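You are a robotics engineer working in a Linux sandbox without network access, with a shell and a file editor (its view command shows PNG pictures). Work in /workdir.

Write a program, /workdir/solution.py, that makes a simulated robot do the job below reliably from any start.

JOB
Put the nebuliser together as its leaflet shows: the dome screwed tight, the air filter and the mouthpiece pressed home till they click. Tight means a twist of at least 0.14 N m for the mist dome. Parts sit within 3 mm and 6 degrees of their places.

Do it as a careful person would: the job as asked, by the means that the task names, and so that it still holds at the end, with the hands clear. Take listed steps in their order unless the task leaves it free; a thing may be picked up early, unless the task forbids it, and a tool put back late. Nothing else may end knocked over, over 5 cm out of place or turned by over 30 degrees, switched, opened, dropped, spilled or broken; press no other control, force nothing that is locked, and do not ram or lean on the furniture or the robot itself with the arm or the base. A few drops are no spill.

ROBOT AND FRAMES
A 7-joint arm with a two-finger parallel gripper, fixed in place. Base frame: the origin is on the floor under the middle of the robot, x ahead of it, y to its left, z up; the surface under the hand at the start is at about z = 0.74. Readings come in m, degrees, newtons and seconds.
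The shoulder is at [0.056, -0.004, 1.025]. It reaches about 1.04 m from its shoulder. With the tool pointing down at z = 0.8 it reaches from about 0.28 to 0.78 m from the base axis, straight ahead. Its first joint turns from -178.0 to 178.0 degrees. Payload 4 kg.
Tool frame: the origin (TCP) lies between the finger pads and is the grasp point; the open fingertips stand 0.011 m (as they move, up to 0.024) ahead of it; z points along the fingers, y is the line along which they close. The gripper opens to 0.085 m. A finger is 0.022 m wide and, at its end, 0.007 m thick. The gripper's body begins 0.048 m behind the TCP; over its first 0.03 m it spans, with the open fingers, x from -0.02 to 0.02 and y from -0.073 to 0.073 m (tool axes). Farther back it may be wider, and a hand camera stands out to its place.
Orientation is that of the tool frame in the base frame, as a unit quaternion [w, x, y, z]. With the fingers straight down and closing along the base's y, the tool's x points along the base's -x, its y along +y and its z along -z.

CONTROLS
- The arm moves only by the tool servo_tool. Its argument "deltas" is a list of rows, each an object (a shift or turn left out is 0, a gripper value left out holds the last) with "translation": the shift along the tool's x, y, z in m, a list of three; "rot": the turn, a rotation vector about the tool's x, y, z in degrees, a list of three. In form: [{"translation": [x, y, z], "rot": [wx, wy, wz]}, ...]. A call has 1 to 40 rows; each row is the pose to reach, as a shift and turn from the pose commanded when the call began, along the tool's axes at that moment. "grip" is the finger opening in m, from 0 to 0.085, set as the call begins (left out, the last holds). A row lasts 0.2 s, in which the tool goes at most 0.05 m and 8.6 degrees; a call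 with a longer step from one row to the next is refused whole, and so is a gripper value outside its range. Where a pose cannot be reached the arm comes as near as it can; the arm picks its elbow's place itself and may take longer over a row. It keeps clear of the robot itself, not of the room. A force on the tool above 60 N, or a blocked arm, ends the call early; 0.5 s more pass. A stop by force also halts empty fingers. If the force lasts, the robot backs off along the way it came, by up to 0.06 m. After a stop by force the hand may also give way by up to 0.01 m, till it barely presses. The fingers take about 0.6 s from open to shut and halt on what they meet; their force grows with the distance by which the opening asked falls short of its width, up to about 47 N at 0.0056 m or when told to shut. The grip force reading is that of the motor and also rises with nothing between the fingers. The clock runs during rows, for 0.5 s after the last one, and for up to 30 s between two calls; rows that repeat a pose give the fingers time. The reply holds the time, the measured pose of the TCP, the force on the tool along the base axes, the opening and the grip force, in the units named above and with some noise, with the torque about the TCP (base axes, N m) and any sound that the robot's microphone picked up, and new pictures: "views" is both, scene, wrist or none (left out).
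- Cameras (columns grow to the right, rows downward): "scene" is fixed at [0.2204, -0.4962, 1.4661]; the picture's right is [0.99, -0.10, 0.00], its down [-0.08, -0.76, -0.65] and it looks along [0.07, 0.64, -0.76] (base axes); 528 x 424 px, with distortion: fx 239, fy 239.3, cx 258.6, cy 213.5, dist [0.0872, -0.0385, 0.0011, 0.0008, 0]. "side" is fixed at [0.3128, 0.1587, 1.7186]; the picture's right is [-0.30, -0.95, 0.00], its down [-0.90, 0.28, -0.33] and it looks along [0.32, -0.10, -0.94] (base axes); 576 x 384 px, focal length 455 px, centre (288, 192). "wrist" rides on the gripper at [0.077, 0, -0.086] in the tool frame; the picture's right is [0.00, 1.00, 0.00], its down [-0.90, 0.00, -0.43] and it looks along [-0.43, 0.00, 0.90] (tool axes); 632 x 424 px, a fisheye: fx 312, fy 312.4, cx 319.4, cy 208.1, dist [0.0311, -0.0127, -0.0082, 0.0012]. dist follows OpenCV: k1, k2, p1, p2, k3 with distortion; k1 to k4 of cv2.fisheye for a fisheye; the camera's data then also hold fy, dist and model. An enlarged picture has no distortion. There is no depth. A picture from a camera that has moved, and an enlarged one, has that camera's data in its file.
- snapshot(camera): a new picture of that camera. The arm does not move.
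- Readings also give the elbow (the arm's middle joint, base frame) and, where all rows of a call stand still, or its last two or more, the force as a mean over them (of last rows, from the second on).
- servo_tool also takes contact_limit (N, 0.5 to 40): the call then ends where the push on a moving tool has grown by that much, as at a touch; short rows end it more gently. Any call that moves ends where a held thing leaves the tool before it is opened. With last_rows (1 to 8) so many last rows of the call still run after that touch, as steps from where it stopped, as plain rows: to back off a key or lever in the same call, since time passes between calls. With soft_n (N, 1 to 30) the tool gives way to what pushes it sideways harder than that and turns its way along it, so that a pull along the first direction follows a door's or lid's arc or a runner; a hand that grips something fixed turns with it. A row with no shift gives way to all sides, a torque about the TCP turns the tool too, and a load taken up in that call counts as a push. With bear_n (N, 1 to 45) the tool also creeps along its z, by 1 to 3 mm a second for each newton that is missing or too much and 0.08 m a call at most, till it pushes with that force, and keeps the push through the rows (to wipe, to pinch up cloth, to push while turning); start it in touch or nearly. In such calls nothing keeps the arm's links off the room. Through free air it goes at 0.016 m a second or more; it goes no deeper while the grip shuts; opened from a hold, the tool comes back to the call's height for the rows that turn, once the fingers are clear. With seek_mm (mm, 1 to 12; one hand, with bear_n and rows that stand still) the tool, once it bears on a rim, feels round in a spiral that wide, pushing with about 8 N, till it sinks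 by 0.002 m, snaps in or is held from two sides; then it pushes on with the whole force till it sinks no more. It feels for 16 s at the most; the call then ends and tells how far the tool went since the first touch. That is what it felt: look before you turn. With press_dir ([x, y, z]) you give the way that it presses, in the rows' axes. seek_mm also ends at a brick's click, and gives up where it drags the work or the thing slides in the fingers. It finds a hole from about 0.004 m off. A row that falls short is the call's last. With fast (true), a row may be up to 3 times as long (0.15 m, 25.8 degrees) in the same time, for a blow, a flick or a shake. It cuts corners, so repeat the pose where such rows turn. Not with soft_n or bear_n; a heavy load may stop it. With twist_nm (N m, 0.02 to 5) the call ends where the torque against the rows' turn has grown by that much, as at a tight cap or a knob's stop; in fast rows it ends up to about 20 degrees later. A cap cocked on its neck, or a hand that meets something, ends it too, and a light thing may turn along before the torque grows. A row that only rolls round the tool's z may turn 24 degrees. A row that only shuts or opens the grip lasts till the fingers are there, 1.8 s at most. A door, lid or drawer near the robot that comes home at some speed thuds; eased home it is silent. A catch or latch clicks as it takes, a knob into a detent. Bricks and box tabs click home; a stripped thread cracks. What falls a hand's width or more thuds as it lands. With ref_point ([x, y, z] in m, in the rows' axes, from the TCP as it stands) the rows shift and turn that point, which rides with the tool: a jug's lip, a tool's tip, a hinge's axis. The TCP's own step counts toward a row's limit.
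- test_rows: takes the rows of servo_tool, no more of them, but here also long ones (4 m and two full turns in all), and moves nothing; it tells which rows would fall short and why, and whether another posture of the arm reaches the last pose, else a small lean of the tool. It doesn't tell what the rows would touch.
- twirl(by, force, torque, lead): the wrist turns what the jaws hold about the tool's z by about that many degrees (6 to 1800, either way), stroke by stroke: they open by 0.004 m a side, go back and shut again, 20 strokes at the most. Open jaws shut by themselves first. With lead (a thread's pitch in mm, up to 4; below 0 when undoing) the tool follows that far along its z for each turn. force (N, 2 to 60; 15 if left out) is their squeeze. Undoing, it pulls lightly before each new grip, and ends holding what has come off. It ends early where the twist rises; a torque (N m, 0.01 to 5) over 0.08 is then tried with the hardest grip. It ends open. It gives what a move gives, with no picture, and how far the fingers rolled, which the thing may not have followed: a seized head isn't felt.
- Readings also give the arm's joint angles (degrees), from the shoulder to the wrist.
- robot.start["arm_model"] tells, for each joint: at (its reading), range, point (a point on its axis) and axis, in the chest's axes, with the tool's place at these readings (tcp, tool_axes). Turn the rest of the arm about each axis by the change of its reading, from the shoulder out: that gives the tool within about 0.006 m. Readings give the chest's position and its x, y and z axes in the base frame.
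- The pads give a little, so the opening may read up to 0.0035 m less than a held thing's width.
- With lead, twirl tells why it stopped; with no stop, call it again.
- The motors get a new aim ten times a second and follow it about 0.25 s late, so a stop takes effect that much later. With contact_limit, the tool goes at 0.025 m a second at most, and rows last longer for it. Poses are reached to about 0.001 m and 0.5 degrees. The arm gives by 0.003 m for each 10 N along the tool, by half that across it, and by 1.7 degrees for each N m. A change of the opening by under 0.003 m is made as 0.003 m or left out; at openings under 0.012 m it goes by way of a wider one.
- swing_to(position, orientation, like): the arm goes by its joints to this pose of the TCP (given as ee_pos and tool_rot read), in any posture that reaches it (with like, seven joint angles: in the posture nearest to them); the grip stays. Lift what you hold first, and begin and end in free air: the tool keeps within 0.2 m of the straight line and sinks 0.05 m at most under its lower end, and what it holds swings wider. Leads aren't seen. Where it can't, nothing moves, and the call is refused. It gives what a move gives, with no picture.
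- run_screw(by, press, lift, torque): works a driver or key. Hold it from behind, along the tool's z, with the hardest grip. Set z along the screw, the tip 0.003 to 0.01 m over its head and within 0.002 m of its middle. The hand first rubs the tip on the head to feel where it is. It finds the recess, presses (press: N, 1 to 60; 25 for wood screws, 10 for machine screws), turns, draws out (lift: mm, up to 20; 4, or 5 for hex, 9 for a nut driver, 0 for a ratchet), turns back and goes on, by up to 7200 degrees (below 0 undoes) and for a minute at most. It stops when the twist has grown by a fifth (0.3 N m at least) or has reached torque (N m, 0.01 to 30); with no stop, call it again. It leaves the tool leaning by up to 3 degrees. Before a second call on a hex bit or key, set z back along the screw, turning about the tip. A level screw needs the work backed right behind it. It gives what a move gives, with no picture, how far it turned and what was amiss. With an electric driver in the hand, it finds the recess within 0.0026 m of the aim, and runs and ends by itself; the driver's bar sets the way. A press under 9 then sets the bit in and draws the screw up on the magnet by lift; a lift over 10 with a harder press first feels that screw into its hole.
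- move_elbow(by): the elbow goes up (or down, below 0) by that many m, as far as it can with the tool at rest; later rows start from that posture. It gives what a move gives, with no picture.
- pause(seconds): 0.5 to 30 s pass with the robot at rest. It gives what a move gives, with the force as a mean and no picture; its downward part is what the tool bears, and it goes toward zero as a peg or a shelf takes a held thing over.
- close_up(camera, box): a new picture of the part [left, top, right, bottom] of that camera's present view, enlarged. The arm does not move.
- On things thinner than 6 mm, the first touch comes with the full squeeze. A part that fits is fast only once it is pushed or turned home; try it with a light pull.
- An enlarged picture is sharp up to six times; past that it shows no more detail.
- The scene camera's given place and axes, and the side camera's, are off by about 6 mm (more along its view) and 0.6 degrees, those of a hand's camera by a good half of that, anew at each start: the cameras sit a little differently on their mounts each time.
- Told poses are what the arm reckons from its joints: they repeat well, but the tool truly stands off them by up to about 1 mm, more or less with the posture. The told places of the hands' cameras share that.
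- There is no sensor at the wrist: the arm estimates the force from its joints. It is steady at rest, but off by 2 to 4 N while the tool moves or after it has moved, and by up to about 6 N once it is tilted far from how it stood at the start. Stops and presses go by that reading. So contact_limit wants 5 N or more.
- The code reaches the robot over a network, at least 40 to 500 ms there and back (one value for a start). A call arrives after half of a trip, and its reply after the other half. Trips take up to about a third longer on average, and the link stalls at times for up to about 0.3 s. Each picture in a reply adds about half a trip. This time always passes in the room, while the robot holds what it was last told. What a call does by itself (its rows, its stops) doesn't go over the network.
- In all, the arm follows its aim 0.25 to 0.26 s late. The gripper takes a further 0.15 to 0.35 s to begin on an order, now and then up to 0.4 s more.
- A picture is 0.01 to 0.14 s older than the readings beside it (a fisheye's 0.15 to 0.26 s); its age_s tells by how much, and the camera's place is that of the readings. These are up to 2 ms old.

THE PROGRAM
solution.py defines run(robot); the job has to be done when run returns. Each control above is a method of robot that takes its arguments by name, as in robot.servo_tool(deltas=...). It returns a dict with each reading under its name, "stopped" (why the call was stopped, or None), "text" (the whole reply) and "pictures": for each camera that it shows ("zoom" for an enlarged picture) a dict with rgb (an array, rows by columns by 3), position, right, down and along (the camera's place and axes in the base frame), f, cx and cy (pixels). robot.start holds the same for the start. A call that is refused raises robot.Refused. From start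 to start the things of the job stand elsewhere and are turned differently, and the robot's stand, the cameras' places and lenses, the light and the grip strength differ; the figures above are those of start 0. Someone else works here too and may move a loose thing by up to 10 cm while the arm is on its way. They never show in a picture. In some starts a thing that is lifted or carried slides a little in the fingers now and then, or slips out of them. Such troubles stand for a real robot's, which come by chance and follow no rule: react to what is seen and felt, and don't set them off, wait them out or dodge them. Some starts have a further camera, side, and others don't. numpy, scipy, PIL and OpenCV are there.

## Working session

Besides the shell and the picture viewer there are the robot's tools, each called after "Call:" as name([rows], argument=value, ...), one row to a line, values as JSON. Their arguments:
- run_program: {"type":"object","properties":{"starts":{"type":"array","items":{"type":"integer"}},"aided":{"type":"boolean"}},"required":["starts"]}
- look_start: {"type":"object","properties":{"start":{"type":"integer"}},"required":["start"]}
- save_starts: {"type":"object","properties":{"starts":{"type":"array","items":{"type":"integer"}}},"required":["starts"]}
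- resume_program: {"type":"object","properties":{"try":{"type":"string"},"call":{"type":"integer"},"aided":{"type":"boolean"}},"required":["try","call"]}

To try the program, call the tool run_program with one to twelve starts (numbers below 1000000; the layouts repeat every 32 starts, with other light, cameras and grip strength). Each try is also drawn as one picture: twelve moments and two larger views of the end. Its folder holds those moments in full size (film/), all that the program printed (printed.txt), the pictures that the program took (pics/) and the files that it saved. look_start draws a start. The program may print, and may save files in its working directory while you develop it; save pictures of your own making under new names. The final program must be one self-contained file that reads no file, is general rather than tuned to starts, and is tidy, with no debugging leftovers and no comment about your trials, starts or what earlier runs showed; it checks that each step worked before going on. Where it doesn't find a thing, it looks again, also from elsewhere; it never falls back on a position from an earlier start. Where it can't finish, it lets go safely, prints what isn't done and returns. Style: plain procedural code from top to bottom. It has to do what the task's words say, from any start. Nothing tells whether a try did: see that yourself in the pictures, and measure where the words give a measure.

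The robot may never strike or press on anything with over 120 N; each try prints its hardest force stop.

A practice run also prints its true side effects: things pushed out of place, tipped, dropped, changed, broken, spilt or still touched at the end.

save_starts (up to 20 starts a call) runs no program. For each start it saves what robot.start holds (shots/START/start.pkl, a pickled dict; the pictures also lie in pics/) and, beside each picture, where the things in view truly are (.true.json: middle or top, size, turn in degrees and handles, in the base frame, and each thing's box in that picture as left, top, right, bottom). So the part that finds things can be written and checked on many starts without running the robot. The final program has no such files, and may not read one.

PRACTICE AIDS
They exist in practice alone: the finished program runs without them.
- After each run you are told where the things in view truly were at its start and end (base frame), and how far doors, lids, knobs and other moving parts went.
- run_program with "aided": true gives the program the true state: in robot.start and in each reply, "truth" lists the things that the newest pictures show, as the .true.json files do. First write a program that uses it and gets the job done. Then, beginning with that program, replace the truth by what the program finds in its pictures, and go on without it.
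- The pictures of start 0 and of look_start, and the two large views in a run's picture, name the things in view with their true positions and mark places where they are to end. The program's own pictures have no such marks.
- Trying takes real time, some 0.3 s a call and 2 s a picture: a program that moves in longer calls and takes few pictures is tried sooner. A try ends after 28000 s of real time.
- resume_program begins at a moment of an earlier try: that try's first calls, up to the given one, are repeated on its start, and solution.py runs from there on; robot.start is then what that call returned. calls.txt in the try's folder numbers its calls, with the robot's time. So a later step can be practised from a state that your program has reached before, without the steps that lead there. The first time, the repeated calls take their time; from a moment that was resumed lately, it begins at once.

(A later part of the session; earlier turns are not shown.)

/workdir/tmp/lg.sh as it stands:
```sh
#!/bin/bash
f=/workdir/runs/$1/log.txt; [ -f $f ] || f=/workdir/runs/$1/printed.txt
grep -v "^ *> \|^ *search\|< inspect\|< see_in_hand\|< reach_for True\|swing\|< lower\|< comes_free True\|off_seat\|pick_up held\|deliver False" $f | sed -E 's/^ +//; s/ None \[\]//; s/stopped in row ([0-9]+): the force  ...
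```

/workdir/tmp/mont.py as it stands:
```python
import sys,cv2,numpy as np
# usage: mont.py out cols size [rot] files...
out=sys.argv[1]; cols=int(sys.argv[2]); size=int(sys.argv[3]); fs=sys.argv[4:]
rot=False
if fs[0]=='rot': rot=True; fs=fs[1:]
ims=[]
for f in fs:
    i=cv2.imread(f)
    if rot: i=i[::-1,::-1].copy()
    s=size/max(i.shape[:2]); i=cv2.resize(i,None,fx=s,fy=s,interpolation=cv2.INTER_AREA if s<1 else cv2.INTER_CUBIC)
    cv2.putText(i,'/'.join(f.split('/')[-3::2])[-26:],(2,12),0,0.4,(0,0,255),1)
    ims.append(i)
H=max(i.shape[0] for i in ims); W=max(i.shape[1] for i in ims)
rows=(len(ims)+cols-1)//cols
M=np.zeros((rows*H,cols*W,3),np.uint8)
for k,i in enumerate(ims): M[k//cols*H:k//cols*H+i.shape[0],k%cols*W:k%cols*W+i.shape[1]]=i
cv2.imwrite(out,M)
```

```bash
cd /workdir && for s in 124 128; do echo == $s; bash tmp/lg.sh 058_start$s | grep -B12 -A3 "pick_up missed"; done; md5sum solution.py
```

```text
== 124
< plan_ahead None
< choose_move (<[ 1.8 -0.  34.7] z[-0.94,0,-0.34] x[-0.34,0,0.94]>,0.0586,0.0080)
reach_for agree 0.82 pic 67 <[597.1 -97.2 769.8] z[0.64,-0.77,-0.01] x[0.01,-0.01,1.0]>
< choose_end (<[ 720. -120.  740.] z[0,0,1.0] x[-0.5,-0.87,0]>,0.0080,False)
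hand agree 0.87 pic 68 moved [-0.2 -0.  -0. ] [-0.2  0.3 -0.4]
! 529 [0.7199,-0.1218,0.7754] F [1.2,-0.1,1.5] w 0.0575 TOUCH4
< deliver None
seen mist dome 0.90 pic 70 <[ 718.9 -119.7  740.4] z[0,0,1.0] x[1.0,0,0]>
< plan_ahead None
< choose_move (<[-0.4  0.  39.4] z[0.17,0,-0.98] x[0.98,0,0.17]>,0.0586,0.0080)
reach_for agree 0.03 pic 71 <[ 718. -119.  740.] z[0,0,1.0] x[1.0,0,0]>
< reach_for False
< pick_up missed
< search_askew (0.4458,<[833.7 119.7 732.9] z[-0.21,0.84,0.5] x[-0.96,-0.07,-0.28]>)
UNSEEN mouthpiece 0.00 pic 73 <[ 597.6 -284.6  771.4] z[-0.39,0.69,-0.61] x[0.85,0.01,-0.53]>
< search_askew (0.4095,<[686.7   1.9 832.3] z[-0.02,-0.39,-0.92] x[-0.05,-0.92,0.39]>)
== 128
< plan_ahead None
< choose_move (<[13.4 -0.   8. ] z[-1.0,0,0] x[0,0,1.0]>,0.0440,0.0080)
reach_for agree 0.96 pic 51 <[700.4 118.  762.8] z[-0.2,0.74,-0.65] x[-0.17,0.62,0.76]>
< choose_end (<[695.5 137.8 750.3] z[0.32,-0.56,0.77] x[-0.38,0.66,0.64]>,0.0080,False)
hand agree 0.92 pic 52 moved [ 1.3 -0.  -0.7] [-0.  -0.1  0.2]
! 413 [0.6928,0.1425,0.7635] F [-1.3,-0.5,-1.6] w 0.0432 TOUCH3
< deliver None
seen mist baffle 0.95 pic 54 <[696.6 135.  739.8] z[0,0,1.0] x[1.0,0,0]>
< plan_ahead None
< choose_move (<[-3.2  0.  36.4] z[0.17,0,-0.98] x[0.98,0,0.17]>,0.0128,0.0080)
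reach_for agree 0.00 pic 55 <[696.1 134.9 740. ] z[0,0,1.0] x[1.0,0,0]>
< reach_for False
< pick_up missed
seen mouthpiece 0.85 pic 57 <[ 616.5 -205.9  754.3] z[0.38,-0.92,-0.07] x[-0.12,0.03,-0.99]>
< find_all None
! 463 move_elbow [0.6885,0.1657,0.8473] F [0.6,-0.6,-0.8] w 0.0289
5e610df38b8191f32295e76ddac1bc9b  solution.py
```

Call:
run_program(starts=[142,143,144,145,146,147,148,149,150,151,152,153])

```text
start 142: the program ran to its end; ended at 858 s after 431 calls; force stops 0; side effects: none; picture: runs/059_start142/film.png
truly, at the start (base frame, m): nebuliser middle [0.607, 0.0, 0.781], turned -106.0 degrees; medicine cup middle [0.611, 0.341, 0.76], turned 61.0 degrees; mist baffle middle [0.671, 0.213, 0.754], turned 96.0 degrees; air filter middle [0.604, 0.266, 0.754], turned -24.0 degrees; mist dome middle [0.754, -0.256, 0.769], turned 99.0 degrees; mouthpiece middle [0.617, -0.235, 0.752], turned 34.0 degrees; drying peg middle [0.565, -0.18, 0.752], turned -90.0 degrees
truly, at the end (base frame, m): nebuliser middle [0.606, 0.0, 0.781], turned -107.0 degrees; medicine cup middle [0.623, 0.037, 0.816], turned 44.0 degrees; mist baffle middle [0.623, 0.037, 0.843], turned 78.0 degrees; air filter middle [0.614, -0.063, 0.81], turned -117.0 degrees; mist dome middle [0.623, 0.037, 0.852], turned 72.0 degrees; mouthpiece middle [0.617, 0.039, 0.907], turned -108.0 degrees; drying peg middle [0.565, -0.18, 0.752], turned -90.0 degrees
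The nebuliser is assembled.

start 143: the program ran to its end; ended at 936 s after 451 calls; force stops 0; side effects: none; picture: runs/059_start143/film.png
truly, at the start (base frame, m): nebuliser middle [0.713, 0.059, 0.781], turned -76.0 degrees; medicine cup middle [0.581, 0.21, 0.76], turned -91.0 degrees; mist baffle middle [0.556, 0.057, 0.754], turned 4.0 degrees; air filter middle [0.584, -0.162, 0.754], turned 57.0 degrees; mist dome middle [0.667, -0.184, 0.769], turned -114.0 degrees; mouthpiece middle [0.487, -0.032, 0.752], turned 91.0 degrees; drying peg middle [0.565, -0.28, 0.752], turned -90.0 degrees
truly, at the end (base frame, m): nebuliser middle [0.713, 0.059, 0.781], turned -78.0 degrees; medicine cup middle [0.71, 0.099, 0.816], turned -71.0 degrees; mist baffle middle [0.71, 0.098, 0.843], turned 42.0 degrees; air filter middle [0.751, 0.008, 0.81], turned 57.0 degrees; mist dome middle [0.709, 0.099, 0.852], turned -32.0 degrees; mouthpiece middle [0.703, 0.098, 0.907], turned -78.0 degrees
The mouthpiece slid in the fingers; aiming anew.
The nebuliser is assembled.

start 144: the program ran to its end; ended at 961 s after 491 calls; force stops 0; side effects: none; picture: runs/059_start144/film.png
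truly, at the start (base frame, m): nebuliser middle [0.687, -0.035, 0.781], turned -45.0 degrees; medicine cup middle [0.59, 0.145, 0.76], turned -1.0 degrees; mist baffle middle [0.747, 0.234, 0.754], turned -170.0 degrees; air filter middle [0.736, 0.136, 0.754], turned 22.0 degrees; mist dome middle [0.609, -0.315, 0.769], turned 66.0 degrees; mouthpiece middle [0.67, -0.311, 0.752], turned 134.0 degrees; drying peg middle [0.615, -0.23, 0.752], turned -90.0 degrees
truly, at the end (base frame, m): nebuliser middle [0.681, -0.036, 0.781], turned -46.0 degrees; medicine cup middle [0.657, -0.004, 0.816], turned -32.0 degrees; mist baffle middle [0.658, -0.004, 0.843], turned 161.0 degrees; air filter middle [0.74, -0.059, 0.81], turned -27.0 degrees; mist dome middle [0.657, -0.004, 0.852], turned 72.0 degrees; mouthpiece middle [0.652, -0.008, 0.907], turned -46.0 degrees; drying peg middle [0.615, -0.23, 0.752], turned -90.0 degrees
The mist dome slid in the fingers; aiming anew.
The nebuliser is assembled.

start 145: the program ran to its end; ended at 918 s after 456 calls; force stops 0; side effects: none; picture: runs/059_start145/film.png
truly, at the start (base frame, m): nebuliser middle [0.589, -0.137, 0.781], turned 13.0 degrees; medicine cup middle [0.671, 0.128, 0.76], turned 35.0 degrees; mist baffle middle [0.527, 0.046, 0.754], turned -18.0 degrees; air filter middle [0.593, -0.015, 0.754], turned -19.0 degrees; mist dome middle [0.726, -0.315, 0.769], turned -5.0 degrees; mouthpiece middle [0.62, -0.372, 0.752], turned 33.0 degrees; drying peg middle [0.515, -0.33, 0.752], turned -90.0 degrees
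truly, at the end (base frame, m): nebuliser middle [0.589, -0.137, 0.781], turned 11.0 degrees; medicine cup middle [0.549, -0.14, 0.816], turned 46.0 degrees; mist baffle middle [0.549, -0.141, 0.843], turned -6.0 degrees; air filter middle [0.64, -0.1, 0.81], turned -6.0 degrees; mist dome middle [0.549, -0.14, 0.852], turned 116.0 degrees; mouthpiece middle [0.55, -0.147, 0.906], turned 11.0 degrees
The nebuliser is assembled.

start 146: the program ran to its end; ended at 1210 s after 498 calls; force stops 0; side effects: none; picture: runs/059_start146/film.png
truly, at the start (base frame, m): nebuliser middle [0.669, 0.006, 0.781], turned -15.0 degrees; medicine cup middle [0.921, 0.32, 0.76], turned 98.0 degrees; mist baffle middle [0.687, 0.301, 0.754], turned -142.0 degrees; air filter middle [0.774, 0.144, 0.754], turned 174.0 degrees; mist dome middle [0.623, 0.183, 0.769], turned -81.0 degrees; mouthpiece middle [0.581, -0.225, 0.752], turned 35.0 degrees
truly, at the end (base frame, m): nebuliser middle [0.668, 0.005, 0.781], turned -18.0 degrees; medicine cup middle [0.632, 0.022, 0.816], turned 17.0 degrees; mist baffle middle [0.632, 0.023, 0.843], turned -159.0 degrees; air filter middle [0.731, 0.012, 0.81], turned 156.0 degrees; mist dome middle [0.632, 0.022, 0.852], turned 131.0 degrees; mouthpiece middle [0.63, 0.015, 0.906], turned -17.0 degrees; drying peg middle [0.615, -0.18, 0.752], turned -90.0 degrees
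The mouthpiece slid in the fingers; aiming anew.
The mouthpiece slid in the fingers; aiming anew.
The nebuliser is assembled.

start 147: the program ran to its end; ended at 984 s after 503 calls; force stops 0; side effects: none; picture: runs/059_start147/film.png
truly, at the start (base frame, m): nebuliser middle [0.602, -0.011, 0.781], turned 165.0 degrees; medicine cup middle [0.647, 0.2, 0.76], turned 4.0 degrees; mist baffle middle [0.834, 0.308, 0.754], turned 49.0 degrees; air filter middle [0.544, 0.16, 0.754], turned 131.0 degrees; mist dome middle [0.691, -0.166, 0.769], turned 140.0 degrees; mouthpiece middle [0.717, -0.036, 0.755], turned 160.0 degrees
truly, at the end (base frame, m): nebuliser middle [0.602, -0.011, 0.781], turned 165.0 degrees; medicine cup middle [0.64, -0.027, 0.816], turned -11.0 degrees; mist baffle middle [0.64, -0.026, 0.843], turned 64.0 degrees; air filter middle [0.539, -0.021, 0.81], turned 116.0 degrees; mist dome middle [0.64, -0.027, 0.852], turned 150.0 degrees; mouthpiece middle [0.641, -0.02, 0.907], turned 165.0 degrees; drying peg middle [0.565, -0.18, 0.752], turned -90.0 degrees
The nebuliser is assembled.

start 148: the program ran to its end; ended at 808 s after 426 calls; force stops 0; side effects: none; picture: runs/059_start148/film.png
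truly, at the start (base frame, m): nebuliser middle [0.748, 0.111, 0.781], turned 90.0 degrees; medicine cup middle [0.586, 0.234, 0.76], turned 145.0 degrees; mist baffle middle [0.666, 0.321, 0.754], turned -146.0 degrees; air filter middle [0.614, 0.403, 0.754], turned -50.0 degrees; mist dome middle [0.706, -0.149, 0.769], turned 85.0 degrees; mouthpiece middle [0.59, 0.048, 0.752], turned -88.0 degrees; drying peg middle [0.615, -0.18, 0.752], turned -90.0 degrees
truly, at the end (base frame, m): nebuliser middle [0.749, 0.112, 0.781], turned 88.0 degrees; medicine cup middle [0.744, 0.072, 0.816], turned 142.0 degrees; mist baffle middle [0.743, 0.072, 0.843], turned -148.0 degrees; air filter middle [0.725, 0.17, 0.81], turned -67.0 degrees; mist dome middle [0.742, 0.072, 0.852], turned -106.0 degrees; mouthpiece middle [0.75, 0.072, 0.907], turned 89.0 degrees; drying peg middle [0.615, -0.18, 0.752], turned -90.0 degrees
The mouthpiece slid in the fingers; aiming anew.
The nebuliser is assembled.

start 149: the program ran to its end; ended at 880 s after 472 calls; force stops 0; side effects: none; picture: runs/059_start149/film.png
truly, at the start (base frame, m): nebuliser middle [0.641, -0.138, 0.781], turned 8.0 degrees; medicine cup middle [0.552, 0.182, 0.76], turned 157.0 degrees; mist baffle middle [0.608, 0.084, 0.754], turned 87.0 degrees; air filter middle [0.611, -0.013, 0.754], turned 49.0 degrees; mist dome middle [0.734, -0.297, 0.769], turned -147.0 degrees; mouthpiece middle [0.508, -0.424, 0.752], turned -177.0 degrees; drying peg middle [0.6, -0.344, 0.752], turned -104.0 degrees
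truly, at the end (base frame, m): nebuliser middle [0.641, -0.137, 0.781], turned 7.0 degrees; medicine cup middle [0.6, -0.137, 0.816], turned 164.0 degrees; mist baffle middle [0.599, -0.137, 0.843], turned 96.0 degrees; air filter middle [0.695, -0.104, 0.81], turned 42.0 degrees; mist dome middle [0.601, -0.138, 0.852], turned 128.0 degrees; mouthpiece middle [0.602, -0.144, 0.907], turned 7.0 degrees
The nebuliser is assembled.

start 150: the program ran to its end; ended at 1072 s after 501 calls; force stops 0; side effects: none; picture: runs/059_start150/film.png
truly, at the start (base frame, m): nebuliser middle [0.603, 0.095, 0.781], turned 118.0 degrees; medicine cup middle [0.558, 0.328, 0.76], turned -34.0 degrees; mist baffle middle [0.678, 0.353, 0.754], turned -3.0 degrees; air filter middle [0.571, 0.248, 0.754], turned 148.0 degrees; mist dome middle [0.566, -0.249, 0.769], turned 4.0 degrees; mouthpiece middle [0.64, -0.089, 0.755], turned -68.0 degrees; drying peg middle [0.664, -0.149, 0.752], turned -93.0 degrees
truly, at the end (base frame, m): nebuliser middle [0.602, 0.095, 0.781], turned 116.0 degrees; medicine cup middle [0.616, 0.057, 0.816], turned -54.0 degrees; mist baffle middle [0.615, 0.058, 0.843], turned -52.0 degrees; air filter middle [0.554, 0.136, 0.81], turned 141.0 degrees; mist dome middle [0.616, 0.057, 0.852], turned -98.0 degrees; mouthpiece middle [0.622, 0.06, 0.907], turned 116.0 degrees; drying peg middle [0.664, -0.149, 0.752], turned -93.0 degrees
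The mist dome slid in the fingers; aiming anew.
The nebuliser is assembled.

start 151: the program ran to its end; ended at 882 s after 423 calls; force stops 0; side effects: none; picture: runs/059_start151/film.png
truly, at the start (base frame, m): nebuliser middle [0.583, 0.03, 0.781], turned 177.0 degrees; medicine cup middle [0.633, 0.177, 0.76], turned 158.0 degrees; mist baffle middle [0.693, 0.332, 0.754], turned -92.0 degrees; air filter middle [0.512, 0.138, 0.754], turned -117.0 degrees; mist dome middle [0.608, -0.244, 0.769], turned 116.0 degrees; mouthpiece middle [0.656, -0.162, 0.752], turned 162.0 degrees
truly, at the end (base frame, m): nebuliser middle [0.584, 0.03, 0.781], turned 176.0 degrees; medicine cup middle [0.624, 0.022, 0.816], turned 154.0 degrees; mist baffle middle [0.624, 0.022, 0.843], turned -110.0 degrees; air filter middle [0.524, 0.008, 0.81], turned 149.0 degrees; mist dome middle [0.623, 0.022, 0.852], turned 131.0 degrees; mouthpiece middle [0.624, 0.029, 0.907], turned 175.0 degrees; drying peg middle [0.515, -0.18, 0.752], turned -90.0 degrees
The nebuliser is assembled.

start 152: the program ran to its end; ended at 904 s after 440 calls; force stops 0; side effects: none; picture: runs/059_start152/film.png
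truly, at the start (base frame, m): nebuliser middle [0.688, -0.071, 0.781], turned -92.0 degrees; medicine cup middle [0.742, 0.147, 0.76], turned 79.0 degrees; mist baffle middle [0.666, 0.193, 0.754], turned 90.0 degrees; air filter middle [0.684, 0.353, 0.754], turned 77.0 degrees; mist dome middle [0.542, -0.275, 0.769], turned -83.0 degrees; mouthpiece middle [0.545, 0.144, 0.752], turned 166.0 degrees; drying peg middle [0.565, -0.18, 0.752], turned -90.0 degrees
truly, at the end (base frame, m): nebuliser middle [0.688, -0.07, 0.781], turned -93.0 degrees; medicine cup middle [0.696, -0.03, 0.816], turned 32.0 degrees; mist baffle middle [0.695, -0.031, 0.843], turned 102.0 degrees; air filter middle [0.71, -0.13, 0.81], turned 28.0 degrees; mist dome middle [0.695, -0.031, 0.852], turned -139.0 degrees; mouthpiece middle [0.688, -0.03, 0.906], turned -94.0 degrees; drying peg middle [0.565, -0.18, 0.752], turned -90.0 degrees
The nebuliser is assembled.

start 153: the program ran to its end; ended at 1121 s after 488 calls; force stops 0; side effects: none; picture: runs/059_start153/film.png
truly, at the start (base frame, m): nebuliser middle [0.573, -0.08, 0.781], turned 89.0 degrees; medicine cup middle [0.771, 0.053, 0.76], turned 83.0 degrees; mist baffle middle [0.566, 0.222, 0.754], turned -168.0 degrees; air filter middle [0.667, 0.126, 0.754], turned -56.0 degrees; mist dome middle [0.765, -0.032, 0.769], turned -15.0 degrees; mouthpiece middle [0.607, 0.108, 0.752], turned 22.0 degrees; yellow lead middle [0.592, 0.467, 0.743]
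truly, at the end (base frame, m): nebuliser middle [0.573, -0.08, 0.781], turned 88.0 degrees; medicine cup middle [0.568, -0.119, 0.816], turned 96.0 degrees; mist baffle middle [0.568, -0.12, 0.843], turned 146.0 degrees; air filter middle [0.549, -0.021, 0.81], turned -43.0 degrees; mist dome middle [0.567, -0.12, 0.852], turned -82.0 degrees; mouthpiece middle [0.574, -0.119, 0.907], turned 89.0 degrees; drying peg middle [0.565, -0.23, 0.752], turned -90.0 degrees
The nebuliser is assembled.
```

```bash
cd /workdir && md5sum solution.py runs/059_start153/solution.py && python -m pyflakes solution.py; grep -n -i -E "open\(|pickle|truth|debug|INJECT|FLIP\b|start [0-9]" solution.py; f=""; for s in $(seq 142 153); do f="$f runs/059_start$s/pics/$(ls runs/059_start$s/pics | grep zoom.png | sort -n | tail -1)"; done; python tmp/mont.py tmp/m.png 6 280 $f
```

```text
5e610df38b8191f32295e76ddac1bc9b  solution.py
5e610df38b8191f32295e76ddac1bc9b  runs/059_start153/solution.py
python3.13: No module named pyflakes
```

View /workdir/tmp/m.png

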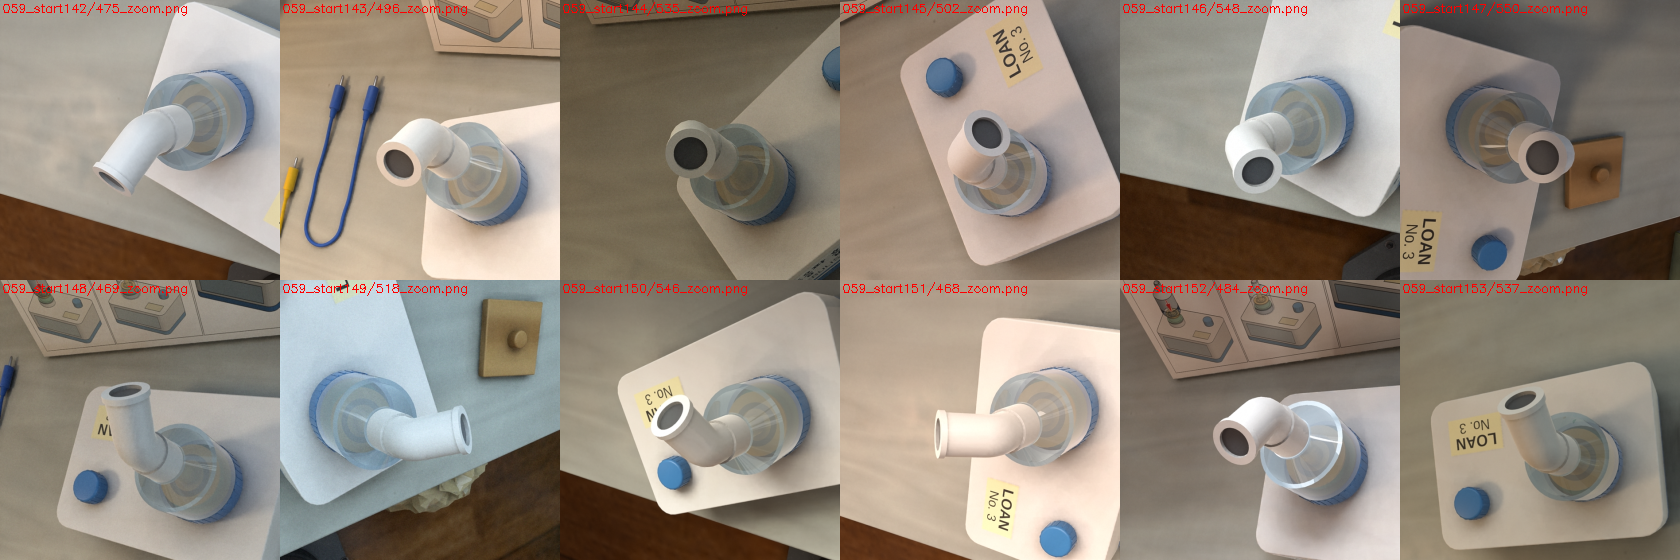

